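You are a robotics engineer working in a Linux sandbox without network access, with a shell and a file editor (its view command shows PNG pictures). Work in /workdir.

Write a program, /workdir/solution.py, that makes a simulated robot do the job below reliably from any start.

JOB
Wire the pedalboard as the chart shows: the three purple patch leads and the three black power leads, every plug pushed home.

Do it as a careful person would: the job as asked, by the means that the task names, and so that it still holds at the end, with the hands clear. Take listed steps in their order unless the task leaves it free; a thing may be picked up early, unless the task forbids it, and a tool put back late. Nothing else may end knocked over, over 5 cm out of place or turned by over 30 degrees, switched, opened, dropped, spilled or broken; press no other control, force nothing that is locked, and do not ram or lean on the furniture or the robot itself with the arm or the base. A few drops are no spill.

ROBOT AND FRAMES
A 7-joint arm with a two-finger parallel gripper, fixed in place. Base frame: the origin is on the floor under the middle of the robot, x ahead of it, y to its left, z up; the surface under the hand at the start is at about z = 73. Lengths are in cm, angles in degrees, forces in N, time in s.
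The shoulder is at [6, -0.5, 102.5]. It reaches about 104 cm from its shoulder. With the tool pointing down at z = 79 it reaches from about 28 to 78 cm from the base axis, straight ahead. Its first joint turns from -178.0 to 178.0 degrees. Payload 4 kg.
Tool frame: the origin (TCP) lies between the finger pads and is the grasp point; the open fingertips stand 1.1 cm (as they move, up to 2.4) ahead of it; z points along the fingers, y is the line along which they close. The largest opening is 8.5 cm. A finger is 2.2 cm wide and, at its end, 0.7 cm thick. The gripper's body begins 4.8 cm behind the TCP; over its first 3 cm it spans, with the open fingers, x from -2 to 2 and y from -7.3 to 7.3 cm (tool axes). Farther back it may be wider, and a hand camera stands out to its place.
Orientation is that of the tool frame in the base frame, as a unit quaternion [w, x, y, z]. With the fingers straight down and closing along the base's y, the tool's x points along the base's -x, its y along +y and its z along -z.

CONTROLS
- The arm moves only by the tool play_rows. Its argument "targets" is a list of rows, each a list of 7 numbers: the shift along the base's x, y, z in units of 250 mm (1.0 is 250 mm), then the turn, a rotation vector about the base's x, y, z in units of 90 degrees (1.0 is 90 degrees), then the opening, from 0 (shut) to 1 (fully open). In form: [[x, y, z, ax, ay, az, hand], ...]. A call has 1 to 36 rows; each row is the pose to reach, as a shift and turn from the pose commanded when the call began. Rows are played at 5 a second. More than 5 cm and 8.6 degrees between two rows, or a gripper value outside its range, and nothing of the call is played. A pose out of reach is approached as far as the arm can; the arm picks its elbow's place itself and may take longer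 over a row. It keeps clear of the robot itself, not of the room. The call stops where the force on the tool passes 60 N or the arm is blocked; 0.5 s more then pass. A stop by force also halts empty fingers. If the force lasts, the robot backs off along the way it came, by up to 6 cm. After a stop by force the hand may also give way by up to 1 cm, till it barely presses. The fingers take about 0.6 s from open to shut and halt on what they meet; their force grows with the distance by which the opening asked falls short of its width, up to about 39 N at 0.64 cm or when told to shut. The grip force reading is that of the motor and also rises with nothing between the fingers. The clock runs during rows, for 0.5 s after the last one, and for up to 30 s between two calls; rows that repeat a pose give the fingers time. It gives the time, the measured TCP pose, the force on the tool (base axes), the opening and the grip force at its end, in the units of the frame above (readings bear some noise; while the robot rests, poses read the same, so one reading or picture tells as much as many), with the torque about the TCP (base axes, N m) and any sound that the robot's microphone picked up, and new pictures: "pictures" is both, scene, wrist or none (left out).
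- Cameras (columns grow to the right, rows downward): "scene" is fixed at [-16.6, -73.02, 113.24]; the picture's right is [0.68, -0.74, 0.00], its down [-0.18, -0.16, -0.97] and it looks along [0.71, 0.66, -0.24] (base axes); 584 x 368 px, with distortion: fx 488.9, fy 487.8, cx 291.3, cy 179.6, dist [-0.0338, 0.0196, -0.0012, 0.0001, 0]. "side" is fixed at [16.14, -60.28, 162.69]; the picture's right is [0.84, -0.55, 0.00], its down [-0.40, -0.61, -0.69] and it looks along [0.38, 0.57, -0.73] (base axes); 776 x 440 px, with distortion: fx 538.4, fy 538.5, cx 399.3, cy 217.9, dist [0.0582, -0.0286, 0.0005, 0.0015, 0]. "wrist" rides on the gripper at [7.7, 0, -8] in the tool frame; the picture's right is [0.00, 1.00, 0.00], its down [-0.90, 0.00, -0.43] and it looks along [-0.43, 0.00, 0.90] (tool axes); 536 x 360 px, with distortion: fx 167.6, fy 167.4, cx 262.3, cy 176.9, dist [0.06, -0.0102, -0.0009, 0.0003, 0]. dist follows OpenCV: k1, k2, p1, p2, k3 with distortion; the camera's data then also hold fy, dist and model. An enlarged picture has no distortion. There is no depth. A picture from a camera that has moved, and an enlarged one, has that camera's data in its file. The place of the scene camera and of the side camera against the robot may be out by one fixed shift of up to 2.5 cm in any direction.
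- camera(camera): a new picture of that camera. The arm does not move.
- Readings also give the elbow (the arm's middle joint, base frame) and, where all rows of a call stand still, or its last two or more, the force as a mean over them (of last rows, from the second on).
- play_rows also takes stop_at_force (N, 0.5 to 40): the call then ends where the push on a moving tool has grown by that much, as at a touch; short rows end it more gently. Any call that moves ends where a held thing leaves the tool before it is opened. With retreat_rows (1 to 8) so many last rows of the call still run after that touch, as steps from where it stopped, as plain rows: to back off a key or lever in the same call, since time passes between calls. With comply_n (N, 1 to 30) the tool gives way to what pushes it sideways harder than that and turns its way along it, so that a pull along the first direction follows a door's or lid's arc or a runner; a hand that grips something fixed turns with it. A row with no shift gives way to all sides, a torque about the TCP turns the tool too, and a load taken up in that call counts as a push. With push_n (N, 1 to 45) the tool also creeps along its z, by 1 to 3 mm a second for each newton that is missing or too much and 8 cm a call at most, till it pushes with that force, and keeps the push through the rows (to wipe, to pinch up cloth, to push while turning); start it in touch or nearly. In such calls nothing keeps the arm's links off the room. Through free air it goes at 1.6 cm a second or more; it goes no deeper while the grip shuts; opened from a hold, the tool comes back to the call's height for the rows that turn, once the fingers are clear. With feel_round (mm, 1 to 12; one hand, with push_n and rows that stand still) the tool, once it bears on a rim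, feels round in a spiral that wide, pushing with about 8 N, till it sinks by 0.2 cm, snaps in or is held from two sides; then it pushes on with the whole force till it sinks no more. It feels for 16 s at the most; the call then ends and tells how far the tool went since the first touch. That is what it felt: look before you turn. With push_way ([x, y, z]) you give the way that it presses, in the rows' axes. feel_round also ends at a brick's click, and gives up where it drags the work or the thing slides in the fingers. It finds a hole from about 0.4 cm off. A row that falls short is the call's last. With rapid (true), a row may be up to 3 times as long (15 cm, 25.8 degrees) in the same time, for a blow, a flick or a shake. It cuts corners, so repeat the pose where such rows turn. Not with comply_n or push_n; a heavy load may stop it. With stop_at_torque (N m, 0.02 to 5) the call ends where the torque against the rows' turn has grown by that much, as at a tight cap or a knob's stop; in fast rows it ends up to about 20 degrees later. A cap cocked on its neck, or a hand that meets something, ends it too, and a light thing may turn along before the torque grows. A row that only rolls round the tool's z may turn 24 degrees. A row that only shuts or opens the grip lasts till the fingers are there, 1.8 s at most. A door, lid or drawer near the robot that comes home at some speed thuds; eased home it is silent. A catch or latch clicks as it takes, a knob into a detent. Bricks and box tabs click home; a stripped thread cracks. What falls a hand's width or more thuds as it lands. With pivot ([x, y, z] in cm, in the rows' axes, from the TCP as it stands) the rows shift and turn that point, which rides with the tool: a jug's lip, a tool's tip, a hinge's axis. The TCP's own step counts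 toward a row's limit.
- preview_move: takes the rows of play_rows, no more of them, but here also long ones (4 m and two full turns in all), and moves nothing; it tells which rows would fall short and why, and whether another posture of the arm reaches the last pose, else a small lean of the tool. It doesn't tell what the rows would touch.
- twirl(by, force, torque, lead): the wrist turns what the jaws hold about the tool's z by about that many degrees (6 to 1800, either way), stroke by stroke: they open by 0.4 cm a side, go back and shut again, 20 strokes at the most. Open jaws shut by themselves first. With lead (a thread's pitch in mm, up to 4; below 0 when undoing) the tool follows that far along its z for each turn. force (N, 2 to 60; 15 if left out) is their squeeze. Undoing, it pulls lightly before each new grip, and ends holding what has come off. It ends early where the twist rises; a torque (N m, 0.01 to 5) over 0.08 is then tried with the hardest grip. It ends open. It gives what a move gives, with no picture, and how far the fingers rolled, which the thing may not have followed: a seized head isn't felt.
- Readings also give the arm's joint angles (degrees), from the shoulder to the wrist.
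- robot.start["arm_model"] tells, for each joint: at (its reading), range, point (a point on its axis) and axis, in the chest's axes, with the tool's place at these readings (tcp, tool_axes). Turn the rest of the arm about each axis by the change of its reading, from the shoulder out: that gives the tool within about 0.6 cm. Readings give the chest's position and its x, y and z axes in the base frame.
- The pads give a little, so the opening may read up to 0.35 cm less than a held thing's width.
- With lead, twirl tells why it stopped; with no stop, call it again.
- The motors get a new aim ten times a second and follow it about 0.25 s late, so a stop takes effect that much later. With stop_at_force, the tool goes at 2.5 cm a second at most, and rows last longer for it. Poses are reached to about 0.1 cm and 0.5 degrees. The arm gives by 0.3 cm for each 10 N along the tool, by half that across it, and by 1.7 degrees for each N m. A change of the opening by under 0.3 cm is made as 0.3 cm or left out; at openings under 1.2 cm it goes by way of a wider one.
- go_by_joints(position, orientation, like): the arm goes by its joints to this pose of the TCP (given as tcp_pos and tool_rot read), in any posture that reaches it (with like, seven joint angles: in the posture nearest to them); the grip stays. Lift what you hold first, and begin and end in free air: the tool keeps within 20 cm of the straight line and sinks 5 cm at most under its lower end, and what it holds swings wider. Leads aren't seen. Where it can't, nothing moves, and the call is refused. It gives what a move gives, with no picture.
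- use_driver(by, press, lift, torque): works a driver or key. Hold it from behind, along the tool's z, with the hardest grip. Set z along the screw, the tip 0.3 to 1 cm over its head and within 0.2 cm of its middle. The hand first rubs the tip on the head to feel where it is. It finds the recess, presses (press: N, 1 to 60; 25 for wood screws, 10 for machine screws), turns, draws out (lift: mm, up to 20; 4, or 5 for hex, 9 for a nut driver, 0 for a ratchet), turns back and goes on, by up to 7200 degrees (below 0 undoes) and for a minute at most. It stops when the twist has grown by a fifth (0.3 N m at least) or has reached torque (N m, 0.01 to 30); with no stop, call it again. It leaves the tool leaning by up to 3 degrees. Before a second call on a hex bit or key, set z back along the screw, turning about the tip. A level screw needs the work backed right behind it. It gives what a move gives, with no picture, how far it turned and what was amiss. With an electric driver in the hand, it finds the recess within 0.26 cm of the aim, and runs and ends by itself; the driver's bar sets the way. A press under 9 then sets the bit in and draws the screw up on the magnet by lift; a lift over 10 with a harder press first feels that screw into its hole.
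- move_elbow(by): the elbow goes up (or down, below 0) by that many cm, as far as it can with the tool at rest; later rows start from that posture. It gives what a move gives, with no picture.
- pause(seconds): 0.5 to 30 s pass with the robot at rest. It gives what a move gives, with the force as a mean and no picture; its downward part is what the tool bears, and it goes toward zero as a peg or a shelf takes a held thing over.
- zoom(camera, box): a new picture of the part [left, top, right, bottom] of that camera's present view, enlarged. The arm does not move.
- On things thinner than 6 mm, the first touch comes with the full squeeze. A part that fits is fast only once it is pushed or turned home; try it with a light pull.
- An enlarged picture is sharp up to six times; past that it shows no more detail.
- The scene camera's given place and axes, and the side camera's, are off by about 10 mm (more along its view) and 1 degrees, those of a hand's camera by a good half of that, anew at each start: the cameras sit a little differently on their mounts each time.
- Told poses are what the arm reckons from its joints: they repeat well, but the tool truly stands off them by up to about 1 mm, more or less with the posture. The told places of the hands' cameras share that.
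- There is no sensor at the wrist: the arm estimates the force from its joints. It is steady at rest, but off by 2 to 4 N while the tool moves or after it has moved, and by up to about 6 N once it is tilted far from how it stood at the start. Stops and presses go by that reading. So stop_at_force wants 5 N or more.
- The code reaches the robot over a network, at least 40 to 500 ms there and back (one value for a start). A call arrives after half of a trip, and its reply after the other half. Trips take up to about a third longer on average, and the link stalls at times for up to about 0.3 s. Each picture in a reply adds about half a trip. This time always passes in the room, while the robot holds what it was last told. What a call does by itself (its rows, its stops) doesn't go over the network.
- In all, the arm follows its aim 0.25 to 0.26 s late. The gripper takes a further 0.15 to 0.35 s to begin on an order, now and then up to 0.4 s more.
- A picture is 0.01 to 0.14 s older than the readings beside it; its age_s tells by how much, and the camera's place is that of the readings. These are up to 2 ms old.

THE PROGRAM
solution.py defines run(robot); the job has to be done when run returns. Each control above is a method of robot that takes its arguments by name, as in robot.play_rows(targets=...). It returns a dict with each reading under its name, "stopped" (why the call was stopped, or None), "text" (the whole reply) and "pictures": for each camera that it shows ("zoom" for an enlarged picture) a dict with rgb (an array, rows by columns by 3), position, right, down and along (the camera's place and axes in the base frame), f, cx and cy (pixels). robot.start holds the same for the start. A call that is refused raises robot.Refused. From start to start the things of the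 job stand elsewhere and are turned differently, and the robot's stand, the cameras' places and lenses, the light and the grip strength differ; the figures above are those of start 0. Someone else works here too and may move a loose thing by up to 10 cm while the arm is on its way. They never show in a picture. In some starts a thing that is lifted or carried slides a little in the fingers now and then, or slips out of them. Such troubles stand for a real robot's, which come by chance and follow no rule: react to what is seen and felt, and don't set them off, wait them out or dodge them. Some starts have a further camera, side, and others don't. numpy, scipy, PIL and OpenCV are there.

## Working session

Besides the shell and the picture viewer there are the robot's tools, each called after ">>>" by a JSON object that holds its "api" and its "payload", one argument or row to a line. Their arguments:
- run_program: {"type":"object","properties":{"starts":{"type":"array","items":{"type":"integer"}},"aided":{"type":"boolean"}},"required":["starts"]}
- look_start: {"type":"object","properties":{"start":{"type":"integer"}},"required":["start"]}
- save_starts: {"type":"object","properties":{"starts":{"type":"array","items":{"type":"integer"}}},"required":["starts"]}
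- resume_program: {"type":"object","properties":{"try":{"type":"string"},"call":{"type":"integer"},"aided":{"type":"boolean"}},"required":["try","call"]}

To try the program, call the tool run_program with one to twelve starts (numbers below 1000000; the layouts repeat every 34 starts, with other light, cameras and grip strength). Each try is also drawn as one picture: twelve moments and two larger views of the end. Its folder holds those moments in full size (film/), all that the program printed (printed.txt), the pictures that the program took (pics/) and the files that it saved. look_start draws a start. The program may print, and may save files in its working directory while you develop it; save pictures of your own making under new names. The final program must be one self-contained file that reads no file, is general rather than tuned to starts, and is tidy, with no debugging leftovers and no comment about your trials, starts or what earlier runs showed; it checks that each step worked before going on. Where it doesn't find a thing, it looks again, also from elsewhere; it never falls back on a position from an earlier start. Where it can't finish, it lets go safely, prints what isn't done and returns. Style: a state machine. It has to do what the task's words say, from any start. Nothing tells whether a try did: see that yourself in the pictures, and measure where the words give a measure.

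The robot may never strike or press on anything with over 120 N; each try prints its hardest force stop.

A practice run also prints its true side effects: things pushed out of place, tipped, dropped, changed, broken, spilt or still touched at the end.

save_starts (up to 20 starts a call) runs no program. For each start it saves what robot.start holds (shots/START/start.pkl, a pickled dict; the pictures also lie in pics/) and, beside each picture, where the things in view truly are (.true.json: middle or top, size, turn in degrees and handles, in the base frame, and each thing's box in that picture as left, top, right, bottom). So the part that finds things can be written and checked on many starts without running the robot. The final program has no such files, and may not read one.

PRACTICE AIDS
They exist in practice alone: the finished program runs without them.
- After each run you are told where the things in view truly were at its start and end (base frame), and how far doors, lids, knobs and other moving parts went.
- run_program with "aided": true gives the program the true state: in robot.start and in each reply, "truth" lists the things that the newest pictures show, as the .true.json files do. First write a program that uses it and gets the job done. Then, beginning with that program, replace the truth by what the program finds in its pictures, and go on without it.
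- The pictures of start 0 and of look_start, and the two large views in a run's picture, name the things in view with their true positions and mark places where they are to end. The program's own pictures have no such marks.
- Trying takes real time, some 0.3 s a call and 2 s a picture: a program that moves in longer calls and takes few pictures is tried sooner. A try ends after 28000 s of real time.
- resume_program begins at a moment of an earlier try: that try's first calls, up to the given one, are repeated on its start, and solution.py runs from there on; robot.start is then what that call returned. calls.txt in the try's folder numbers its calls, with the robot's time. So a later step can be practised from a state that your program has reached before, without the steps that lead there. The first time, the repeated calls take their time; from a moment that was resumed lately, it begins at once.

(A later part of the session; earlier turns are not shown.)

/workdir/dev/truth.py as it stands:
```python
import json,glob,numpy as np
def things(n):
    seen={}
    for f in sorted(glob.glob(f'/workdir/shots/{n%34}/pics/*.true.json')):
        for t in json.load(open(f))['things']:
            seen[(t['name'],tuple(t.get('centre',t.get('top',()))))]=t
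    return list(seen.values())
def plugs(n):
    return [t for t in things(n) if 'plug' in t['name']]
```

```bash
cd /workdir && cat src/e_bench.py; cat tmp/hook.py tmp/plan.py
```

```text
# ---------------------------------------------------------------- the bench

class Bench:
    """The board with its pedals, the chart, the plugs already home, and where leads lie about."""

    def __init__(self, row):
        self.row = row
        self.sides = dict(SOCKETS)
        self.chart = Frame(row.world([19.0, -4.0, -BOARD_THICKNESS]), row.yaw)
        self.plugged = {}
        (front, right), (back, left) = BOARD_CORNERS
        self.cells = grid(np.arange(front, back, 0.25), np.arange(right, left, 0.25), 0.3)
        self.clutter = np.zeros(self.cells.shape[:2], bool)

    def socket(self, name):
        return self.row.world([0.0, self.sides[name], SOCKET_HEIGHT])

    def seated(self, kind, name):
        """A plug as it stands when it is home in that socket."""
        return Plug(kind, self.socket(name) + heading(self.row.yaw) * (kind.depth - kind.grip), self.row.yaw)

    def on_board(self, points):
        return box_distance(self.row.local(points)[..., :2], *BOARD_CORNERS) < 0

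    def floor(self, points):
        """The height of board or table under points; NaN under the pedals and the chart, and off the table."""
        local = self.row.local(points)[..., :2]
        heights = self.row.origin[2] - BOARD_THICKNESS * ~self.on_board(points)
        chart = box_distance(self.chart.local(points)[..., :2], (0, -CHART_WIDTH / 2), (25, CHART_WIDTH / 2))
        taken = (box_distance(local, *PEDAL_CORNERS) < 0) | (chart < -1) | (box_distance(local, *TABLE_CORNERS) > 0)
        return np.where(taken, np.nan, heights)

    def clearance(self, points, plugs=True):
        """How far the nearest of the points stays from pedals, knobs, chart and the plugs in their sockets."""
        local, chart = self.row.local(points), self.chart.local(points)
        chart[..., 0] -= CHART_SLOPE * chart[..., 2]
        half = CHART_WIDTH / 2
        distances = [box_distance(local, (*PEDAL_CORNERS[0], -2), (*PEDAL_CORNERS[1], PEDAL_TOP)),
                     box_distance(local, *KNOB_CORNERS),
                     box_distance(chart, (0, -half, 0), (14, half, CHART_HEIGHT)) - 1.0]
        for name, kind in self.plugged.items() if plugs else ():
            low, high = ((0, self.sides[name], SOCKET_HEIGHT) + sign * np.array([0, 0.7, 0.7]) for sign in (-1, 1))
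            distances.append(box_distance(local, low - [kind.length - kind.depth, 0, 0], high))
        return float(np.min(distances))

    def in_sight(self, point, view):
        """Whether neither pedals nor chart stand between the camera and point."""
        return self.clearance(np.linspace(point + 0.5 * UP, view.position, 60), plugs=False) > 0

    def note_clutter(self, sight):
        view, colours = sight
        points = self.row.world(self.cells)
        seen = view.sample(np.ones(view.rgb.shape[:2], np.float32), points) > 0.99
        self.clutter[seen] = view.sample(np.maximum(colours["purple"], colours["black"]), points)[seen] > 0.5

    def room(self, points):
        """How far each of the points is from any lead seen on the board, from the pedals and from the board's edge."""
        bare = ~self.clutter & (box_distance(self.cells[..., :2], *PEDAL_CORNERS) > 0)
        distance = cv2.distanceTransform(np.pad(bare, 1).astype(np.uint8), cv2.DIST_L2, 3) * 0.25
        index = np.round((self.row.local(points) - self.cells[0, 0])[..., :2] / 0.25).astype(int) + 1
        index = np.clip(index, 0, np.array(distance.shape) - 1)
        return distance[index[..., 0], index[..., 1]]


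# ---------------------------------------------------------------- planning a grasp

RAKE_OPENING = 1.2
RAKE_LENGTH = 7.0


@dataclass
class Grasp:
    """How to take a plug; a true grasp holds it square in the jaws, fit to be pushed home."""
    pose: np.ndarray
    opening: float
    held: Plug
    true: bool

    @property
    def hover(self):
        return np.r_[from_hand(self.pose, [0.0, 0.0, 7.0]), self.pose[3:]]


def grasp_styles():
    """Ways to set the jaws on a plug as (skew, lean, roll, shift along it, spare opening), the plainest first."""
    styles = itertools.product([flip + skew for flip in (0, 180) for skew in (0, 20, -20, 35, -35, 48, -48)],
                               (0, 10, -10, 18, -18, 25, -25, 32, -32), (0, 7, -7), (0.0, -1.0, 1.0), (1.7, 0.9))
    return sorted(styles, key=lambda s: abs(wrap(2 * s[0])) / 50 + (abs(s[0]) > 90) * 0.7 + abs(s[1]) / 20
                  + abs(s[2]) / 8 + abs(s[3]) * 0.9 + (s[4] < 1) * 0.3)


def set_jaws(plug, style, arm, bench):
    """The grasp of that style, or None where the arm cannot reach it or the hand would not fit."""
    skew, lean, roll, shift, spare = style
    kind, slant = plug.kind, math.radians(abs(wrap(2 * skew)) / 2)
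    facing = 1 if abs(skew) < 90 else -1
    opening = 2 * kind.radius / math.cos(slant) + 2.2 * math.tan(slant) + spare
    point = plug.at(kind.grip + shift)
    pose = pose_of(point, arm.unwound(plug.yaw + skew, point), facing * plug.pitch + lean, roll)
    low_corner = np.array([np.clip(-lean / 45, -0.55, 0.55), 0.0, 0.0])
    pose[:3] = from_hand(pose, -low_corner)
    tips = from_hand(pose, fingertips(opening))
    floor = bench.floor(tips)
    if np.isnan(floor).any():
        return None
    rise = max(FINGERTIP - 0.7, (floor + 0.04 - tips[:, 2]).max() / hand_axes(pose)[2, 2])
    pose[:3] = from_hand(pose, [0.0, 0.0, rise])
    pads = from_hand(pose, grid([-1.1, 1.1], [-kind.radius, kind.radius], -FINGERTIP))
    held = Plug(kind, low_corner + [facing * shift, 0.0, -rise], 90.0 - 90.0 * facing, -facing * lean)
    grasp = Grasp(pose, opening, held, not any(style[:4]) and rise < FINGERTIP - 0.35 and -20 < plug.pitch < 20)
    if pads[..., 2].min(0).max() > point[2] - 0.25 or not arm.reaches(pose) or not arm.reaches(grasp.hover):
        return None
    outline = hand_outline(opening)
    swept = np.vstack([from_hand(pose, outline + height * UP) for height in (0.0, 1.5, 3.0, 5.0, 7.0)])
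    return grasp if bench.clearance(swept) > 0.25 else None


def in_the_way(plug, grasp, sights):
    """The share of the ground that the fingers cross in which other leads lie."""
    sideways = np.linspace(0.0, grasp.opening / 2 + 0.85, 12)
    points = from_hand(grasp.pose, grid(np.linspace(-1.25, 1.25, 11), np.r_[-sideways, sideways], 0.3 - FINGERTIP))
    beside = np.abs((points - plug.point) @ heading(plug.yaw + 90)) > plug.kind.radius + 0.25
    covered = [view.sample(np.maximum(colours["purple"], colours["black"]), points) > 0.6 for view, colours in sights]
    return float(np.all(covered, 0)[beside].mean())


def plan_grasp(plug, sights, arm, bench, skip=0):
    """The plainest grasp with bare ground under the fingers, else the least hindered; skip passes over so many."""
    options = []
    for style in grasp_styles():
        grasp = set_jaws(plug, style, arm, bench)
        if grasp is not None:
            options.append((max(in_the_way(plug, grasp, sights), 0.02), len(options), grasp))
            if sum(share <= 0.02 for share, _, _ in options) > skip or len(options) > 150:
                break
    return sorted(options)[min(skip, len(options) - 1)][2] if options else None


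def plan_rake(plug, arm, bench):
    """The hover, start and end of a stroke in which the fingertips draw a far plug toward the robot, or None."""
    kind, outline = plug.kind, hand_outline(RAKE_OPENING)
    away = min((plug.yaw - 90, plug.yaw + 90), key=lambda yaw: abs(wrap(yaw - arm.azimuth(plug.point))))
    for shift, skew, lean in itertools.product((-0.2, 0.5, 1.2), (0, 15, -15, 30, -30), range(0, 33, 4)):
        yaw, slant = arm.unwound(away + skew, plug.point), math.radians(lean)
        corner = plug.at(kind.grip + shift) + heading(yaw) * (kind.radius * (1 + math.sin(slant)) + 0.4) / math.cos(slant)
        corner[2] = bench.floor(corner) + 0.2
        start = pose_of(corner, yaw, lean)
        start[:3] = from_hand(start, [1.1, 0.0, FINGERTIP])
        stroke = [np.r_[from_hand(start, 7 * UP), start[3:]], start, start - np.r_[RAKE_LENGTH * heading(yaw), 0, 0, 0]]
        swept = np.vstack([from_hand(pose, outline) for end in stroke[::2] for pose in np.linspace(start, end, 5)])
        level = bench.floor(corner - (RAKE_LENGTH + 3) * heading(yaw)) <= bench.floor(corner)
        if level and all(arm.reaches(pose, 0.5) for pose in stroke) and bench.clearance(swept) > 0.25:
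            return stroke
    return None


def plan_rest(held, arm, bench, root):
    """Where to lay the held plug on bare board: the hand's pose and the plug as it will lie; root is its tether."""
    kind, facing = held.kind, 1 if held.yaw == 0 else -1
    places = grid(np.arange(-17.0, 10.0), np.arange(-41.0, 38.0), np.arange(-135.0, 136.0, 15.0)).reshape(-1, 3)
    spots = bench.row.world(np.c_[places[:, :2], np.full(len(places), kind.radius)])
    yaws = arm.aim[3] + places[:, 2]
    footprint = np.array([(0, 1.2, 0), (0, -1.2, 0), *((x, 0, 0) for x in kind.grip - np.linspace(0, kind.length + 1, 6))])
    turns = Rotation.from_euler("z", yaws[:, None] + held.yaw, degrees=True).as_matrix()
    room = bench.room(spots[:, None] + footprint @ turns.transpose(0, 2, 1)).min(1)
    cost = np.linalg.norm(spots - arm.pose[:3], axis=1) + np.abs(places[:, 2]) / 10 - 25 * np.minimum(room, 2.0)
    if root is not None:
        cost += 200 * (np.linalg.norm(spots - root, axis=1) > kind.cable - 7)
    for index in np.argsort(cost):
        lying = Plug(kind, spots[index], yaws[index] + held.yaw)
        pose = pose_of(lying.point, yaws[index], -facing * held.pitch)
        pose[:3] -= from_hand(pose, held.point) - lying.point
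        pose[2] += max(0.0, bench.row.origin[2] + 0.05 - from_hand(pose, fingertips(2.8))[:, 2].min())
        again = pose_of(lying.point + 9 * UP, arm.unwound(lying.yaw, lying.point))
        if arm.reaches(pose, 1.0) and arm.reaches(again, 3.0) and abs(again[3] - arm.azimuth(again)) < 110:
            outline = hand_outline(3.0)
            if bench.clearance(np.vstack([from_hand(pose, outline), from_hand(again, outline - 7 * UP)])) > 1.0:
                break
    return pose, lying


def plan_run_up(pose, lying, arm, bench, root):
    """From where to lower a plug to its rest, moving tip first so that its cable trails and does not loop under it."""
    for back in (11.0, 6.0, 0.0):
        shift = 9.0 * UP - back * lying.axis
        start = pose + np.r_[shift, 0, 0, 0]
        swept = [from_hand(step, hand_outline(3.0)) for step in np.linspace(start, pose, 6)]
        swept.append(np.linspace(shift, 0 * shift, 6) + lying.at(lying.kind.length))
        slack = root is None or np.linalg.norm(lying.point + shift - root) < lying.kind.cable - 4
        if slack and arm.reaches(start, 1.0) and bench.clearance(np.vstack(swept)) > 1.0:
            break
    return start



# ---- fault hook (dev only)
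import sys as _sys
_PLAN={}   # start x -> list of faults
def _state():
    f=_sys._getframe(); names=[]
    while f: names.append(f.f_code.co_name); f=f.f_back
    return names
_old_init=Job.__init__
def _init(job,robot):
    _old_init(job,robot); faults=list(_PLAN[round(robot.start['tcp_pos'][0],1)]); raw=robot.play_rows; count={}
    def play_rows(**k):
        names=_state()
        for f in faults:
            kind,state,socket,nth,share=f
            if kind=='short' or state not in names or job.link is None or not job.open_ends(job.link) or job.socket!=socket or len(k['targets'])<5: continue
            count[f]=count.get(f,0)+1
            if count[f]<nth: continue
            faults.remove(f); print('FAULT',f)
            if kind=='refuse': raise robot.Refused('test')
            rows=k['targets'][:max(1,int(share*len(k['targets'])))]
            raw(targets=rows); raw(targets=[[0,0,0,0,0,0,0.6]]*6); r=raw(targets=[[0,0,0,0,0,0,0.0]]*4)
            return dict(r,stopped='the held thing left the tool')
        return raw(**k)
    robot.play_rows=play_rows
    push=job.push_home
    def push_home(up):
        f=next((f for f in faults if f[0]=='short' and f[2]==job.socket),None)
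        if f is None: return push(up)
        faults.remove(f); print('FAULT',f); ahead=np.r_[heading(job.row.yaw),0,0,0]; face=job.before_socket(0.0)
        job.arm.move(face-0.6*ahead); job.arm.move(face+f[4]*ahead,step=0.25); return True,0
    job.push_home=push_home
Job.__init__=_init
_LIMIT=1700
_PLAN.update({41.4: [('drop', 'lay_out', 'PHASER IN', 1, 0.5), ('drop', 'bring', 'PHASER 9V', 1, 0.7)], 44.7: [('drop', 'lay_out', 'POWER 9V', 2, 0.1), ('drop', 'bring', 'REVERB IN', 1, 0.9)], 46.0: [('drop', 'lay_out', 'PHASER OUT', 2, 0.7), ('drop', 'put_down', 'POWER 18V', 2, 0.3)], 45.3: [('short', '', 'BOOST OUT', 0, 1.7), ('short', '', 'REVERB 12V', 0, 0.35)], 38.5: [('refuse', 'bring', 'BOOST OUT', 1, 0), ('refuse', 'measure_plug', 'POWER 9V', 1, 0), ('short', '', 'INPUT OUT', 0, 0.0), ('drop', 'line_up', 'BOOST 18V', 1, 0.5)], 13.0: [('drop', 'lay_out', 'POWER 18V', 1, 0.9), ('drop', 'put_down', 'BOOST IN', 2, 0.4)], 45.2: [('drop', 'lay_out', 'POWER 12V', 2, 0.9), ('drop', 'grip', 'PHASER OUT', 3, 0.9), ('drop', 'bring', 'BOOST OUT', 1, 0.95)], 34.5: [('drop', 'lay_out', 'BOOST IN', 2, 0.6), ('drop', 'bring', 'BOOST 18V', 1, 0.6)]})
```

```bash
cd /workdir && cat src/b_geo.py src/c_plug.py src/z_dev.py
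```

```text
# ---------------------------------------------------------------- geometry

UP = np.array([0.0, 0.0, 1.0])


def turn(axis, degrees):
    return Rotation.from_euler(axis, degrees, degrees=True).as_matrix()


def heading(yaw):
    return np.array([math.cos(math.radians(yaw)), math.sin(math.radians(yaw)), 0.0])


def bearing(vector):
    return math.degrees(math.atan2(vector[1], vector[0]))


def wrap(degrees):
    return (degrees + 180.0) % 360.0 - 180.0


def unit(vector):
    return vector / np.linalg.norm(vector, axis=-1, keepdims=True)


def ramp(values, zero, one):
    return np.clip((values - zero) / (one - zero), 0.0, 1.0)


def pose_of(position, yaw, lean=0.0, roll=0.0):
    """A pose of the hand: the camera looks toward yaw, lean swings the fingertips that way, roll to the left."""
    return np.array([*position, yaw, lean, roll], float)


def hand_axes(pose):
    """The hand's own axes: ahead (away from the camera), left, and up from the fingertips."""
    return Rotation.from_euler("ZYX", [pose[3], -pose[4], pose[5]], degrees=True).as_matrix()


def pose_with(position, axes, yaw):
    """The pose with those axes, its yaw counted near the given one."""
    angles = Rotation.from_matrix(axes).as_euler("ZYX", degrees=True)
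    return pose_of(position, yaw + wrap(angles[0] - yaw), -angles[1], angles[2])


def from_hand(pose, points):
    return np.asarray(points, float) @ hand_axes(pose).T + pose[:3]


def box_distance(points, low, high):
    return np.maximum(np.subtract(low, points), np.subtract(points, high)).max(-1)


@dataclass
class Frame:
    """A level frame: its origin and the direction of its first axis."""
    origin: np.ndarray
    yaw: float

    def world(self, points):
        return np.asarray(points, float) @ turn("z", self.yaw).T + self.origin

    def local(self, points):
        return (np.asarray(points, float) - self.origin) @ turn("z", self.yaw)


# ---------------------------------------------------------------- pictures

class View:
    """One picture with its camera, corrected by fix (shift and turn in the camera's own axes)."""

    def __init__(self, picture, fix=np.zeros(6)):
        self.rgb = picture["rgb"]
        told = np.array([picture["right"], picture["down"], picture["along"]], float)
        self.position = np.asarray(picture["position"], float) + fix[:3] @ told
        self.axes = Rotation.from_rotvec(fix[3:], degrees=True).as_matrix().T @ told
        self.focal = np.array([picture["f"], picture.get("fy", picture["f"])], float)
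        self.centre = np.array([picture["cx"], picture["cy"]], float)
        self.dist = np.asarray(picture.get("dist", np.zeros(5)), float)

    def in_hand(self, pose):
        """The same view in the axes of a hand at that pose."""
        view = copy.copy(self)
        view.position, view.axes = (self.position - pose[:3]) @ hand_axes(pose), self.axes @ hand_axes(pose)
        return view

    def project(self, points):
        """Pixels of points; far outside the picture for those that the lens cannot see."""
        local = (np.asarray(points, float) - self.position) @ self.axes.T
        flat = local[..., :2] / np.maximum(local[..., 2:], 1e-3)
        x, y = flat[..., 0], flat[..., 1]
        square = x * x + y * y
        if self.dist.any():
            k1, k2, p1, p2, k3 = self.dist
            gain = 1 + square * (k1 + square * (k2 + square * k3))
            flat = np.stack([x * gain + 2 * p1 * x * y + p2 * (square + 2 * x * x),
                             y * gain + p1 * (square + 2 * y * y) + 2 * p2 * x * y], -1)
        return np.where(square[..., None] < 4.5, flat * self.focal + self.centre, -1e4)

    def holds(self, points):
        return box_distance(self.project(points), (0, 0), self.rgb.shape[1::-1]).max() < 0

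    def sample(self, image, points):
        """Values of image at a two-dimensional array of points; zero outside the picture."""
        pixels = self.project(points).astype(np.float32)
        return cv2.remap(image, pixels[..., 0], pixels[..., 1], cv2.INTER_LINEAR)


def grid(first, second, third):
    """Points of a plane: two of the arguments are ranges, the other is a number."""
    return np.stack(np.meshgrid(first, second, third, indexing="ij"), -1).squeeze()


def pedal_colours(rgb):
    """How orange, green and blue each pixel is."""
    hue, saturation, value = cv2.split(cv2.cvtColor(rgb.astype(np.float32) / 255, cv2.COLOR_RGB2HSV))
    lit = ramp(value, 0.1, 0.2)
    bands = {"orange": (26, 20, 0.55), "green": (130, 45, 0.3), "blue": (214, 22, 0.4)}
    masks = {name: lit * ramp(np.abs(hue - middle), spread, 0.7 * spread) * ramp(saturation, least, least + 0.12)
             for name, (middle, spread, least) in bands.items()}
    return {name: cv2.GaussianBlur(mask, (0, 0), 1.0) for name, mask in masks.items()}


def peaks(score, least, spacing):
    """Local maxima of score above least, best first, as (row, column) with fractions."""
    tops = (score >= cv2.dilate(score, np.ones((spacing, spacing)))) & (score > least)
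    tops[[0, -1]] = tops[:, [0, -1]] = False
    found = []
    for i, j in sorted(zip(*np.nonzero(tops)), key=lambda at: -score[at]):
        shift = [0.5 * (a - b) / (a + b - 2 * score[i, j] - 1e-9)
                 for a, b in ((score[i - 1, j], score[i + 1, j]), (score[i, j - 1], score[i, j + 1]))]
        if all(max(abs(i - a), abs(j - b)) > spacing / 2 for a, b in found):
            found.append((i + shift[0], j + shift[1]))
    return found


def climb(score, start, steps, shrinks=6):
    """The best place near start, by ever smaller steps along the rows of steps."""
    pattern = np.array(list(itertools.product((0, -1, 1), repeat=len(steps)))) @ np.asarray(steps, float)
    for _ in range(60):
        scores = score(start + pattern)
        best = int(np.argmax(scores))
        start = start + pattern[best]
        if best == 0:
            pattern, shrinks = pattern * 0.55, shrinks - 1
            if shrinks == 0:
                break
    return start, float(scores[best])


# ---------------------------------------------------------------- finding the pedal row

def row_score(view, colours, poses, board_z):
    """How well the coloured pedal tops match the picture at each pose (x, y, yaw): 1 is perfect."""
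    half, depth = PEDAL_WIDTH / 2, PEDAL_DEPTH
    inside = grid(np.linspace(0.5, depth - 0.5, 8), np.linspace(0.5 - half, half - 0.5, 7), PEDAL_TOP).reshape(-1, 3)
    around = [(u, v, PEDAL_TOP) for u in np.linspace(1, depth - 1, 6) for v in (-half - 0.7, half + 0.7)]
    around += [(depth + 0.7, v, PEDAL_TOP) for v in np.linspace(1 - half, half - 1, 5)]
    ahead = [(u, v, h) for u, h in ((-0.7, PEDAL_TOP), (-0.7, 1.5)) for v in np.linspace(1 - half, half - 1, 5)]
    model = np.vstack([inside, around, ahead])
    cos, sin = np.cos(np.radians(poses[:, 2:])), np.sin(np.radians(poses[:, 2:]))
    scores = []
    for name, middle in COLOURED_PEDALS.items():
        u, v = model[:, 0], model[:, 1] + middle
        points = np.stack(np.broadcast_arrays(poses[:, :1] + u * cos - v * sin, poses[:, 1:2] + u * sin + v * cos,
                                              board_z + model[:, 2]), -1)
        values = view.sample(colours[name], points)
        spill = np.hstack([values[:, len(inside):-10], np.minimum(values[:, -10:-5], values[:, -5:])])
        scores.append(values[:, :len(inside)].mean(1) - 0.6 * spill.mean(1))
    return np.mean(scores, 0)


def find_row(view, board_z):
    """The frame of the pedal row by the colours of the pedals' tops, and how well they match."""
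    colours = pedal_colours(view.rgb)
    plane = grid(np.arange(0.0, 100.0), np.arange(-70.0, 90.0), board_z + PEDAL_TOP)
    green = cv2.blur(view.sample(colours["green"], plane), (9, 9))
    best, best_score = None, 0.0
    for i, j in peaks(green, 0.25, 9)[:4]:
        middle = plane[round(i), round(j)]
        poses = np.array([[*(middle - turn("z", yaw) @ [PEDAL_DEPTH / 2, COLOURED_PEDALS["green"], 0])[:2], yaw]
                          for yaw in np.arange(-90.0, 91.0, 4.0)])
        pose = poses[np.argmax(row_score(view, colours, poses, board_z))]
        for step in (1.0, 0.5, 0.25, 0.12):
            steps = np.arange(-2, 3) * step
            poses = pose + grid(steps, steps, steps * 2).reshape(-1, 3)
            scores = row_score(view, colours, poses, board_z)
            pose = poses[np.argmax(scores)]
        if scores.max() > best_score:
            best, best_score = Frame(np.array([pose[0], pose[1], board_z]), pose[2]), float(scores.max())
    return best, best_score


def roundness(image, scale):
    """For each pixel, the share of the contrast around it that lies in rings centred on it."""
    image = np.sqrt(image.astype(np.float32) + 4)
    reach = int(0.6 * scale) + 1
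    radius = np.hypot(*np.mgrid[-reach:reach + 1, -reach:reach + 1]).astype(np.float32) / scale
    rings = [np.clip(1 - np.abs(radius - r) / 0.05, 0, 1) * (radius <= 0.6) for r in np.arange(0, 0.61, 0.05)]
    disc = sum(rings)

    def mean(values, kernel):
        return cv2.filter2D(values, -1, (kernel / kernel.sum()).astype(np.float32))

    level = mean(image, disc)
    total = (mean(image * image, disc) - level ** 2).sum(2)
    in_rings = sum((mean(image, ring) - level) ** 2 * (ring.sum() / disc.sum()) for ring in rings).sum(2)
    return in_rings / (total + 0.15)


def spot_sockets(view, row, left, right, slack):
    """Round openings on the pedals' faces between v = left and right, in row coordinates."""
    scale = 30
    heights = SOCKET_HEIGHT + np.arange(-slack - 0.7, slack + 0.7, 1 / scale)
    sides = np.arange(right - slack - 0.7, left + slack + 0.7, 1 / scale)
    face = view.sample(view.rgb, row.world(grid(0.0, sides, heights)))
    spots = [np.array([0.0, sides[0] + i / scale, heights[0] + j / scale])
             for i, j in peaks(roundness(face, scale), 0.62, scale)]
    return [s for s in spots if abs(s[2] - SOCKET_HEIGHT) < slack and right - slack < s[1] < left + slack]


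def survey_sockets(pictures, row, fix):
    """Fit the row's place, each socket's place along it and the camera's seat on its mount."""
    nominal = np.array(list(SOCKETS.values()))
    sides, sightings = nominal, []
    for slack in (1.3, 0.5):
        sightings = []
        for picture in pictures:
            view, seen = View(picture, fix), {}
            for spot in spot_sockets(view, row, sides.max(), sides.min(), slack):
                index = int(np.argmin(np.abs(sides - spot[1])))
                if abs(sides[index] - spot[1]) < slack:
                    seen.setdefault(index, row.world(spot))
            if seen:
                sightings.append((picture, list(seen), view.project(list(seen.values()))))
        if sum(len(indices) for _, indices, _ in sightings) < 12:
            return None

        def unpack(x):
            return x[:6], Frame(np.array([x[6], x[7], row.origin[2]]), x[8]), nominal + x[9:]

        def misfit(x):
            new_fix, new_row, new_sides = unpack(x)
            points = new_row.world([(0.0, v, SOCKET_HEIGHT) for v in new_sides])
            errors = []
            for picture, indices, pixels in sightings:
                view = View(picture, new_fix)
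                distance = np.linalg.norm(points[indices] - view.position, axis=1, keepdims=True)
                errors.append(((view.project(points[indices]) - pixels) * distance / view.focal).ravel() / 0.04)
            return np.concatenate([new_fix / 0.5, x[9:] / 0.15, *errors])

        fit = least_squares(misfit, np.r_[fix, row.origin[:2], row.yaw, sides - nominal], loss="soft_l1")
        fix, row, sides = unpack(fit.x)
    error = 0.04 * float(np.median(np.abs(fit.fun[6 + len(nominal):])))
    return fix, row, dict(zip(SOCKETS, sides)), error, sum(len(indices) for _, indices, _ in sightings)


def find_chart(view, row):
    """The frame at the middle of the chart's foot, by its white edges against the table."""
    white = cv2.GaussianBlur(view.rgb.min(2).astype(np.float32), (0, 0), 1.5)
    half = CHART_WIDTH / 2
    inside, outside = (np.array([(CHART_SLOPE * h, b, h) for h, b in
                                 [(gap, b) for b in np.linspace(2 - half, half - 2, 10)]
                                 + [(h, side * (half - gap)) for h in np.linspace(1, 9, 5) for side in (-1, 1)]])
                       for gap in (0.8, -0.8))

    def score(poses):
        turns = Rotation.from_euler("z", poses[:, 2:], degrees=True).as_matrix().transpose(0, 2, 1)
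        feet = np.c_[poses[:, :2], np.full(len(poses), -BOARD_THICKNESS)][:, None]
        bright, dim = (view.sample(white, row.world(points @ turns + feet)) for points in (inside, outside))
        return (np.clip(bright / (dim + 1) - 1, -0.25, 0.25) * (dim > 0)).mean(1) / 0.25

    poses = grid(np.arange(15.0, 36.0), np.arange(-22.0, 18.0), np.arange(-21.0, 22.0, 3.0)).reshape(-1, 3)
    pose, quality = climb(score, poses[np.argmax(score(poses))], np.diag([0.5, 0.5, 1.5]), 2)
    return Frame(row.world([*pose[:2], -BOARD_THICKNESS]), row.yaw + pose[2]) if quality > 0.5 else None


# ---------------------------------------------------------------- finding plugs

@dataclass(frozen=True)
class Kind:
    """A kind of plug; places along it are measured from its tip."""
    colour: str
    outline: tuple
    shaft: float
    ring: float | None
    grip: float
    depth: float
    cable: float

    @property
    def radius(self):
        return self.outline[0][1]

    @property
    def length(self):
        return self.outline[3][0]


JACK = Kind("purple", ((3.55, 0.7), (6.1, 0.7), (6.4, 0.4), (7.31, 0.3), (7.32, 0.21)),
            shaft=0.31, ring=None, grip=4.9, depth=3.0, cable=28.0)
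POWER = Kind("black", ((0.95, 0.6), (3.55, 0.6), (3.8, 0.34), (4.72, 0.25), (4.73, 0.175)),
             shaft=0.25, ring=1.26, grip=2.7, depth=0.95, cable=34.0)


@dataclass(eq=False)
class Plug:
    """A plug as seen: the point of its axis where it is gripped, and where its tip points."""
    kind: Kind
    point: np.ndarray
    yaw: float
    pitch: float = 0.0
    score: float = 0.0

    @property
    def axis(self):
        return turn("z", self.yaw) @ turn("y", -self.pitch)[:, 0]

    def at(self, place):
        return self.point + self.axis * (self.kind.grip - place)


def near(plug, others, distance):
    """Whether one of the others is of the same kind and lies within that distance of plug."""
    return any(other.kind is plug.kind and np.linalg.norm(other.point - plug.point) < distance for other in others)


def plug_colours(view, distance, blur=0.06):
    """How purple, black, yellow and grey each pixel is against its surroundings, blurred by so many cm."""
    scale = view.focal[0] / distance
    rgb = cv2.GaussianBlur(view.rgb.astype(np.float32), (0, 0), max(0.7, 0.03 * scale))
    red, green, blue = cv2.split(rgb)
    value = rgb.max(2)
    total = rgb.sum(2) + 0.15 * np.percentile(value[::4, ::4], 75)

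    def square(side):
        return np.ones((2 * round(side * scale / 2) + 1,) * 2, np.uint8)

    purple = ((red + blue) / 2 - green) / total * ramp(np.minimum(blue - green, red - 0.6 * green) / total, 0.0, 0.05)
    ground = cv2.morphologyEx(value, cv2.MORPH_CLOSE, square(2.4))
    yellow = np.maximum(green - blue, 0) * ramp(green / (red + 1), 0.55, 0.68) * ramp(red / (green + 1), 0.8, 1.0)
    maps = {"purple": ramp(purple / np.clip(cv2.dilate(purple, square(0.6)), 0.11, 0.17), 0.3, 0.7),
            "black": ramp(value / (ground + 1), 0.62, 0.32),
            "yellow": ramp(yellow / total, 0.095, 0.18) * ramp(yellow / (cv2.dilate(yellow, square(0.5)) + 1), 0.25, 0.65),
            "grey": ramp((value - rgb.min(2)) / total, 0.1, 0.05)}
    return {name: cv2.GaussianBlur(image.astype(np.float32), (0, 0), max(0.6, blur * scale)) for name, image in maps.items()}


@functools.cache
def plug_model(kind, part):
    """For each colour, test points (place, sideways, toward the camera, weight) on the front, rear or whole plug."""
    places, radii = np.array(kind.outline).T
    edge = 0.12

    def over(stations, radius=None):
        points = []
        for place in stations:
            r = radius or np.interp(place, places, radii)
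            points += [(place, t, math.sqrt(r * r - t * t)) for t in (0.75 * (edge - r), 0.0, 0.75 * (r - edge))]
        return points

    def beside(stations, gap=edge, radius=None):
        return [(place, side * ((radius or np.interp(place, places, radii)) + gap), 0.0)
                for place in stations for side in (-1, 1)]

    own, end = kind.colour, kind.length
    if kind.ring is None:
        first, shaft = places[0] + edge, np.linspace(0.4, 2.6, 5)
        front = [(own, 1.0, over([first])), (own, -1.0, over([places[0] - edge], radii[0]))]
        extra = [("grey", 0.15, over(shaft, kind.shaft)), ("grey", -0.15, beside(shaft, radius=kind.shaft))]
    else:
        first, extra = kind.ring + 0.3, []
        front = [("yellow", 1.0, over([kind.ring])), ("yellow", -1.0, over([kind.ring - 0.3, first]))]
    step = (radii[3] - radii[4]) / 2
    body, relief = np.linspace(first, places[1] - edge, 6), np.linspace(places[2] + edge, end - edge, 4)
    rear = [(own, 1.0, beside(end - np.array([0.1, 0.2, 0.3]), -step)),
            (own, -1.0, beside(end + np.array([0.15, 0.25, 0.35]), step)),
            (own, 0.5, beside(relief[1:], -step)), (own, -0.5, beside(relief[1:], step))]
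    whole = [(own, 0.55, over(body) + beside(body, -edge)), (own, -0.55, beside(body)),
             (own, 0.2, over(relief)), (own, -0.25, beside(relief)), (own, -0.1, beside([end + edge, end + 0.4])),
             (own, -0.1, beside([places[2] + edge], -edge, radii[0])),
             (own, -0.3, beside(places[0] - np.array([0.6, 1.0, 1.4]), -edge, radii[0])),
             *((colour, 0.3 * weight, points) for colour, weight, points in front), *extra]
    model = {}
    for colour, weight, points in {"front": front, "rear": rear, "whole": whole}[part]:
        model.setdefault(colour, []).extend((*point, weight / len(points)) for point in points)
    return {colour: np.array(points) for colour, points in model.items()}


def plug_score(kind, sights, poses, part="whole"):
    """How well a plug at each pose (x, y, z, yaw, pitch) matches the sights: about 1 is perfect."""
    yaw, pitch = np.radians(poses[:, 3]), np.radians(poses[:, 4])
    axis = np.stack([np.cos(yaw) * np.cos(pitch), np.sin(yaw) * np.cos(pitch), np.sin(pitch)], -1)
    score = np.zeros(len(poses))
    for view, colours in sights:
        sideways = unit(np.cross(axis, view.position - poses[:, :3]))
        axes = np.stack([-axis, sideways, np.cross(sideways, axis)], 1)
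        for colour, model in plug_model(kind, part).items():
            points = poses[:, None, :3] + (model[:, :3] - [kind.grip, 0, 0]) @ axes
            score += view.sample(colours[colour], points) @ model[:, 3]
    return score / len(sights)


def fit_plug(plug, sights, free=False):
    """Refine a plug's pose: lying level at its height, or with height and pitch free as well."""
    steps = np.diag([0.15, 0.15, 0.2, 4.0, 4.0])[[0, 1, 2, 3, 4] if free else [0, 1, 3]]
    pose, score = climb(lambda poses: plug_score(plug.kind, sights, poses),
                        np.r_[plug.point, plug.yaw, plug.pitch], steps)
    return Plug(plug.kind, pose[:3], wrap(pose[3]), pose[4], score)


def fit_ends(plug, sight):
    """The plug slid along its axis, and turned end for end, to where it matches best."""
    poses = np.array([[*(plug.point + shift * plug.axis), plug.yaw + flip, 0.0]
                      for shift in np.linspace(-1.5, 1.5, 31) for flip in (0, 180)])
    pose = poses[np.argmax(plug_score(plug.kind, [sight], poses))]
    return fit_plug(Plug(plug.kind, pose[:3], pose[3]), [sight])


def shows(plug, sight):
    """Whether all of the plug lies in the picture and matches well enough; a black one must show its yellow ring."""
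    view, colours = sight
    if not view.holds([plug.at(0), plug.at(plug.kind.length)]):
        return False
    if plug.kind.ring is not None:
        arc = np.array([turn("x", angle) @ UP for angle in (-40, -20, 0, 20, 40)]) @ turn("z", plug.yaw).T
        ring = plug.at(plug.kind.ring) + plug.kind.radius * arc[:, None]
        if view.sample(colours["yellow"], ring + np.linspace(-0.3, 0.3, 7)[:, None] * plug.axis).max(1).mean() < 0.15:
            return False
    return plug.score > 0.45


def find_plugs(kind, sight, middle, reach, floor):
    """Plugs within reach of middle, best first; floor gives the height of what bears them, NaN where none can lie."""
    view, colours = sight
    span = np.arange(-reach, reach, 0.15)
    plane = grid(middle[0] + span, middle[1] + span, 0.0)
    heights = floor(plane)
    plane[..., 2] = np.nan_to_num(heights, nan=TABLE_HEIGHT) + kind.radius
    image = view.sample(colours[kind.colour], plane)
    core = cv2.GaussianBlur(image, (0, 0), 2.5)
    blobs = (core - 0.6 * cv2.GaussianBlur(image, (0, 0), 7.0)) * (core > 0.62) * np.isfinite(heights)
    shifts = grid([-0.5, 0.0, 0.5], [-0.5, 0.0, 0.5], np.arange(0.0, 360.0, 12.0)).reshape(-1, 3)
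    found = []
    for i, j in peaks(blobs, 0.25, 7)[:40]:
        poses = np.r_[plane[round(i), round(j)], 0.0, 0.0] + shifts @ np.eye(5)[[0, 1, 3]]
        scores = plug_score(kind, [sight], poses)
        for pose in poses[np.argsort(-scores)[:4]] if scores.max() > 0.2 else []:
            found.append(fit_ends(fit_plug(Plug(kind, pose[:3], pose[3]), [sight]), sight))
    plugs = []
    for plug in sorted(found, key=lambda plug: -plug.score):
        if shows(plug, sight) and all(np.linalg.norm(plug.point - other.point) > 1.2 for other in plugs):
            plugs.append(plug)
    return plugs


def marks_in_hand(held, sight):
    """For the held plug's front band and its rear end: how far ahead and to the left it appears, and how clearly."""
    known = np.r_[held.point, held.yaw, held.pitch]

    def mark(part, aheads, lefts):
        shifts = grid(aheads, lefts, 0.0).reshape(-1, 3)
        scores = plug_score(held.kind, [sight], known + np.c_[shifts, np.zeros((len(shifts), 2))], part)
        near_best = np.maximum(scores - scores.max() + 0.03, 0.0)
        return *np.average(shifts[:, :2], 0, near_best), scores.max()

    front = mark("front", np.arange(-1.5, 1.5, 0.02), [0.0])
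    return np.array([front, mark("rear", front[0] + np.arange(-0.8, 0.8, 0.02), np.arange(-0.3, 0.31, 0.02))])


def clear_marks(marks):
    return marks[:, 2] > (0.3, 0.6)


def slipped(held, marks):
    """The held plug, moved in the jaws by the least slide and tilt that explain its marks; None without marks."""
    kind, clear = held.kind, clear_marks(marks)
    if not clear.any():
        return None
    spots = [held.at(kind.ring or kind.outline[0][0]) + kind.radius * UP, held.at(kind.length)]
    effects = []
    for spot in spots:
        (ahead, _, up), (arm_ahead, _, arm_up) = spot - CAMERA_SEAT, spot - held.point
        effects.append([1.0, -ahead / up, math.radians(-ahead / up * arm_ahead - arm_up)])
    effects, seen = np.array(effects)[clear], marks[clear, 0]
    if clear.all() and abs(seen[1] - seen[0]) > 0.11 or np.abs(seen).max() > 0.3:
        spread = np.diag([0.3, 0.2, 4.0]) ** 2
        change = spread @ effects.T @ np.linalg.solve(effects @ spread @ effects.T + 0.04 ** 2 * np.eye(len(seen)), seen)
    else:
        change = [seen.mean(), 0.0, 0.0]
    sideways = marks[1, 1] if clear[1] else 0.0
    return Plug(kind, held.point + [change[0], sideways, change[1]], held.yaw, held.pitch + change[2])




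# DEV recorder
import pickle as _pk, builtins as _bi, traceback as _tb
_LIMIT=1300; _LOG=[]; _TXT=[]
def print(*a):
    _TXT.append('[%d %.0fs] '%(len(_LOG),next((r['time_s'] for _,_,r in _LOG[::-1] if isinstance(r,dict) and 'time_s' in r),0))+' '.join(str(x) for x in a))
say=print
class _Rec:
    def __init__(s,r): s._r=r; s.start=r.start; s.Refused=r.Refused; _LOG.append(('start',{},r.start))
    def __getattr__(s,n):
        def call(**k):
            try: rep=getattr(s._r,n)(**k)
            except s.Refused as e:
                _LOG.append((n,k,str(e))); print('REFUSED',n,e); raise
            _LOG.append((n,k,rep))
            if rep.get('time_s',0)>_LIMIT: raise RuntimeError('dev time limit')
            if n=='play_rows' and (rep['stopped'] and 'as much as was asked' not in rep['stopped'] or 'out of reach' in rep['text']):
                print('!!',rep['stopped'],[l for l in rep['text'].split('\n') if 'out of reach' in l],rep['joint angles'])
            if rep.get('heard') and rep['heard']!='snap': print('heard',rep['heard'])
            return rep
        return call
def run(robot):
    r=_Rec(robot); job=None
    try:
        job=Job(r); job.run()
    except Exception: print(_tb.format_exc())
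    finally:
        if job is not None and job.bench is not None:
            _pk.dump(dict(origin=job.row.origin,yaw=job.row.yaw,fix=job.fix,sides=job.bench.sides,chart=(job.bench.chart.origin,job.bench.chart.yaw)),open('state.pkl','wb'))
        for _,_,rep in _LOG:
            if isinstance(rep,dict):
                for p in rep.get('pictures',{}).values(): p['jpg']=cv2.imencode('.jpg',p.pop('rgb')[:,:,::-1],[cv2.IMWRITE_JPEG_QUALITY,97,cv2.IMWRITE_JPEG_SAMPLING_FACTOR,cv2.IMWRITE_JPEG_SAMPLING_FACTOR_444])[1]
        _pk.dump(_LOG,open('log.pkl','wb')); open('notes.txt','w').write('\n'.join(_TXT)+'\n'); _bi.print(_TXT[-1][-300:])
```

```bash
cd /workdir && ls; ls tries | tail -30; cat tmp/ed.py tmp/odd.py tmp/show.py tmp/trace.py; cat dev/lib.py
```

```text
__pycache__
build.sh
dev
pics
runs
shots
solution.py
src
start0
tmp
def sub(path, old, new):
    s=open('/workdir/src/'+path).read()
    assert s.count(old)==1, (s.count(old), old[:80])
    open('/workdir/src/'+path,'w').write(s.replace(old,new))
def cut(path, start, end, new):
    s=open('/workdir/src/'+path).read()
    assert s.count(start)==1, (s.count(start), start)
    i=s.index(start); j=s.index(end,i+len(start)) if end else len(s)
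    open('/workdir/src/'+path,'w').write(s[:i]+new+s[j:])
import sys,re,glob
for d in sorted(glob.glob('/workdir/runs/%s_start*'%sys.argv[1]),key=lambda s:int(s.split('start')[1])):
    if len(sys.argv)>2 and d.split('start')[1] not in sys.argv[2:]: continue
    out=[]; cur=''
    for l in open(d+'/notes.txt'):
        l=l.rstrip(); m=re.match(r'\[(\d+) (\d+)s\] +(.*)',l)
        if not m: out.append(l[:100]); continue
        c,t,x=m.groups(); odd=False
        if ' plug [' in x:
            cur=x.split(' plug')[0]; odd='PROPPED' in x or float(x.split('score ')[1].split()[0])<0.7
        elif x.startswith('gripped'): odd=abs(float(x.split()[1]))>0.3
        elif x.startswith('in hand'):
            f,dd,y,s1,s2=map(float,re.findall(r'-?[\d.]+',x)[:5]); odd=abs(f)>0.3 or abs(dd)>0.13 or s1<0.35 or s2<0.75
        elif x.startswith('socket'): odd=max(abs(float(a)) for a in re.findall(r'-?[\d.]+',x))>0.3
        elif x.startswith('seat'): o,s,q=map(float,x.split()[-3:]); odd=abs(o)>0.25 or abs(s)>0.25 or q<0.54
        elif x.startswith('grasp'): odd='False' in x or abs(float(x.split('short ')[1].split()[0]))>0.2
        elif x.startswith('press'): odd=float(x.split()[2])>17
        elif x.startswith('stop'): odd=x.endswith(' 15')
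        elif x.startswith(('row','All six')): odd=False
        elif x.startswith('chart'): odd=len(x.split('plugs')[1].split())!=12
        elif x.startswith('REFUSED go_by'): x='REF'; odd=True
        elif x.startswith('!!'): x='!! '+re.sub(r'out of reach, approached as far as the arm can: |\(1 is at the shoulder\)|None ','',x[3:])[:70]; odd=True
        else: odd=True
        if x=='MISS': x+=' '+cur
        if odd: out.append('c%s %s'%(c,re.sub(r' +',' ',x)))
    print('==',d.split('/')[-1],' | '.join(out))
import sys,pickle,cv2,numpy as np
# usage: show.py cols width run:idx,idx ... (idx counts pictures in log.pkl)
def pics(run):
    L=pickle.load(open(run+'/log.pkl','rb')); out=[]
    for i,(n,k,r) in enumerate(L):
        if n in('zoom','camera') and isinstance(r,dict):
            p=list(r['pictures'].values())[0]
            if 'rgb' not in p: p['rgb']=cv2.imdecode(p['jpg'],1)[:,:,::-1].copy()
            out.append((i,p,r))
    return out
def montage(ims,cols,w,path='tmp/show.png'):
    h=int(w*max(im.shape[0]/im.shape[1] for _,im in ims)); out=[]
    for lab,im in ims:
        c=np.zeros((h,w,3),np.uint8); k=w/im.shape[1]; im=cv2.resize(im[:,:,::-1],(w,int(im.shape[0]*k)),interpolation=cv2.INTER_AREA if k<1 else cv2.INTER_CUBIC)[:h]
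        c[:im.shape[0]]=im; cv2.putText(c,lab,(4,16),0,0.55,(0,0,255),2); out.append(c)
    while len(out)%cols: out.append(out[0]*0)
    cv2.imwrite(path,np.vstack([np.hstack(out[r:r+cols]) for r in range(0,len(out),cols)]))
if __name__=='__main__':
    cols,w=int(sys.argv[1]),int(sys.argv[2]); ims=[]
    for a in sys.argv[3:]:
        run,idx=a.split(':'); P=pics('runs/'+run)
        for j in idx.split(','):
            lo,_,hi=j.partition('-'); sel=[p for p in P if int(lo)<=p[0]<=int(hi)] if hi else [[p for p in P if p[0]<=int(lo)][-1]]
            ims+=[(f'{run.split("start")[1]} c{p[0]}',p[1]['rgb']) for p in sel]
    montage(ims,cols,w)
import sys; sys.path.insert(0,'dev')
from lib import *
import re
for a in sys.argv[1:]:
    run,r=a.split(':'); lo,hi=map(int,r.split('-'))
    t=open('runs/%s/notes.txt'%run).read(); m=re.search(r'row \[(.*?)\] (\S+)',t); row=Frame(np.array(m.group(1).split(),float),float(m.group(2)))
    L=pickle.load(open('runs/%s/log.pkl'%run,'rb')); print(run)
    for i in range(lo,hi+1):
        r=L[i][2]
        if isinstance(r,dict) and L[i][0] not in('zoom','camera'): print(' ',i,row.local(r['tcp_pos']).round(1),(pose_from(r)[3:]-[row.yaw,0,0]).round(),(np.array(r['force'])@turn('z',row.yaw)).round(),r['grip_width'],r.get('heard') or '',(r['stopped'] or '')[:150])
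import sys,pickle,time,os
sys.path.insert(0,'/workdir/dev'); sys.path.insert(0,'/workdir/tmp')
import types
M=types.ModuleType('sol'); sys.modules['sol']=M
import glob
exec(compile(''.join(open(f).read() for f in sorted(glob.glob('/workdir/src/[a-y]_*.py'))),'sol','exec'),M.__dict__)
globals().update({k:v for k,v in M.__dict__.items() if not k.startswith('__')})
from show import pics,montage
import truth
np.set_printoptions(precision=2,suppress=True,linewidth=200)
def pose_from(r,near=0):
    axes=Rotation.from_quat(np.roll(r['tool_rot'],-1)).as_matrix()@TOOL_IN_HAND
    y,p,ro=Rotation.from_matrix(axes).as_euler('ZYX',degrees=True)
    return pose_of(r['tcp_pos'],y,-p,ro)
def load(run):
    run='/workdir/runs/'+run
    L=pickle.load(open(run+'/log.pkl','rb')); S=pickle.load(open(run+'/state.pkl','rb'))
    P=[]; last=L[0][2]
    for i,(n,k,r) in enumerate(L):
        if isinstance(r,dict) and 'tcp_pos' in r: last=r
        if n in('zoom','camera') and isinstance(r,dict):
            p=list(r['pictures'].values())[0]; p['rgb']=cv2.imdecode(p['jpg'],1)[:,:,::-1].copy()
            P.append(dict(i=i,pic=p,box=k.get('box'),pose=pose_from(last),width=last['grip_width'],view=View(p,S['fix'])))
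    return L,S,P,Frame(S['origin'],S['yaw'])ls: cannot access 'tries': No such file or directory
```

```bash
cd /workdir && grep -h '!!' runs/01[5,6,8]_start*/notes.txt | sed -E 's/^\[[^]]*\] //; s/[-0-9.]+//g' | cut -c1-110 | sort | uniq -c | sort -rn | head; echo; for r in 015 016 018; do for d in runs/${r}_start*; do grep -h ' plug \[' $d/notes.txt | sed -E 's/^\[[^]]*\] //; s/ plug.*//' | uniq -c | awk '{print $1}'; done; done | sort -n | uniq -c; grep -h '!!' runs/019_start*/notes.txt | cut -c1-150 | sort | uniq | head -12
```

```text
     19 !! None ['out of reach, approached as far as the arm can: row  (row : joint  at its end ( is at the shoulder);
      1 !! stopped in row : the held thing left the tool; the commanded pose is now the measured one [] [, , , , , , ]

    301 1
     34 2
      3 3
      4 4
      2 5
      1 7
      1 8
      1 14
[177 317s] !! stopped in row 15: the force on the tool passed its limit at 60 N (the readings are from after the stop); the commanded pose is now the 
[257 463s] !! None ['out of reach, approached as far as the arm can: row 12 (row 12: joint 4 at its end (1 is at the shoulder); short by 0.4 cm and 6.
[260 450s] !! None ['out of reach, approached as far as the arm can: row 19 (row 19: joint 4 at its end (1 is at the shoulder); short by 0.3 cm and 3.
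[353 648s] !! None ['out of reach, approached as far as the arm can: row 12 (row 12: joint 4 at its end (1 is at the shoulder); short by 0.4 cm and 5.
[372 687s] !! None ['out of reach, approached as far as the arm can: row 9 (row 9: joint 4 at its end (1 is at the shoulder); short by 0.3 cm and 3.0 
[486 858s] !! None ['out of reach, approached as far as the arm can: row 13 (row 13: joint 4 at its end (1 is at the shoulder); short by 0.1 cm and 3.
```

```bash
cd /workdir && grep -l 'held thing left' runs/01[0-8]_start*/notes.txt runs/00*_start*/notes.txt 2>/dev/null; for f in $(grep -l 'held thing left' runs/01[0-8]_start*/notes.txt); do grep -B4 -A6 'held thing left' $f | cut -c1-160; done; grep -c lost runs/01[0-8]_start*/notes.txt | grep -v ':0'
```

```text
runs/015_start8/notes.txt
[250 411s]    press 3.19 10 1 snap
[262 427s] POWER 18V plug [ 21.2 -31.9  -0.6] 81 free 0.79 -8 score 0.87 0.94 
[267 438s]    grasp False [-48.  32.   0.] short -0.03 width 0.0
[278 454s] POWER 18V plug [ 23.  -32.8  -0.6] 77 free 0.70 -6 score 0.88 0.95 
[283 462s] !! stopped in row 2: the held thing left the tool; the commanded pose is now the measured one [] [-2.6, 86.4, -65.7, 25.9, -141.3, -64.4, 60.9]
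[283 462s]    grasp False [-48.  32.   0.] short -0.03 width 0.0
[294 478s] POWER 18V plug [ 24.5 -33.6  -0.6] 70 free -0.07 -4 score 0.83 0.84 
[295 481s] !! None ['out of reach, approached as far as the arm can: row 8 (row 8: joint 4 at its end (1 is at the shoulder); short by 0.3 cm and 5.0 degrees)']
[302 495s]    grasp False [132. -32.   0.] short 0.04 width 1.12
[305 498s]    put down [  3. -41.   1.] 21
[316 521s] POWER 18V plug [  3.2 -38.9   0.6] 76 free 0.11 -2 score 0.91 0.93 
runs/014_start5/notes.txt:1
```

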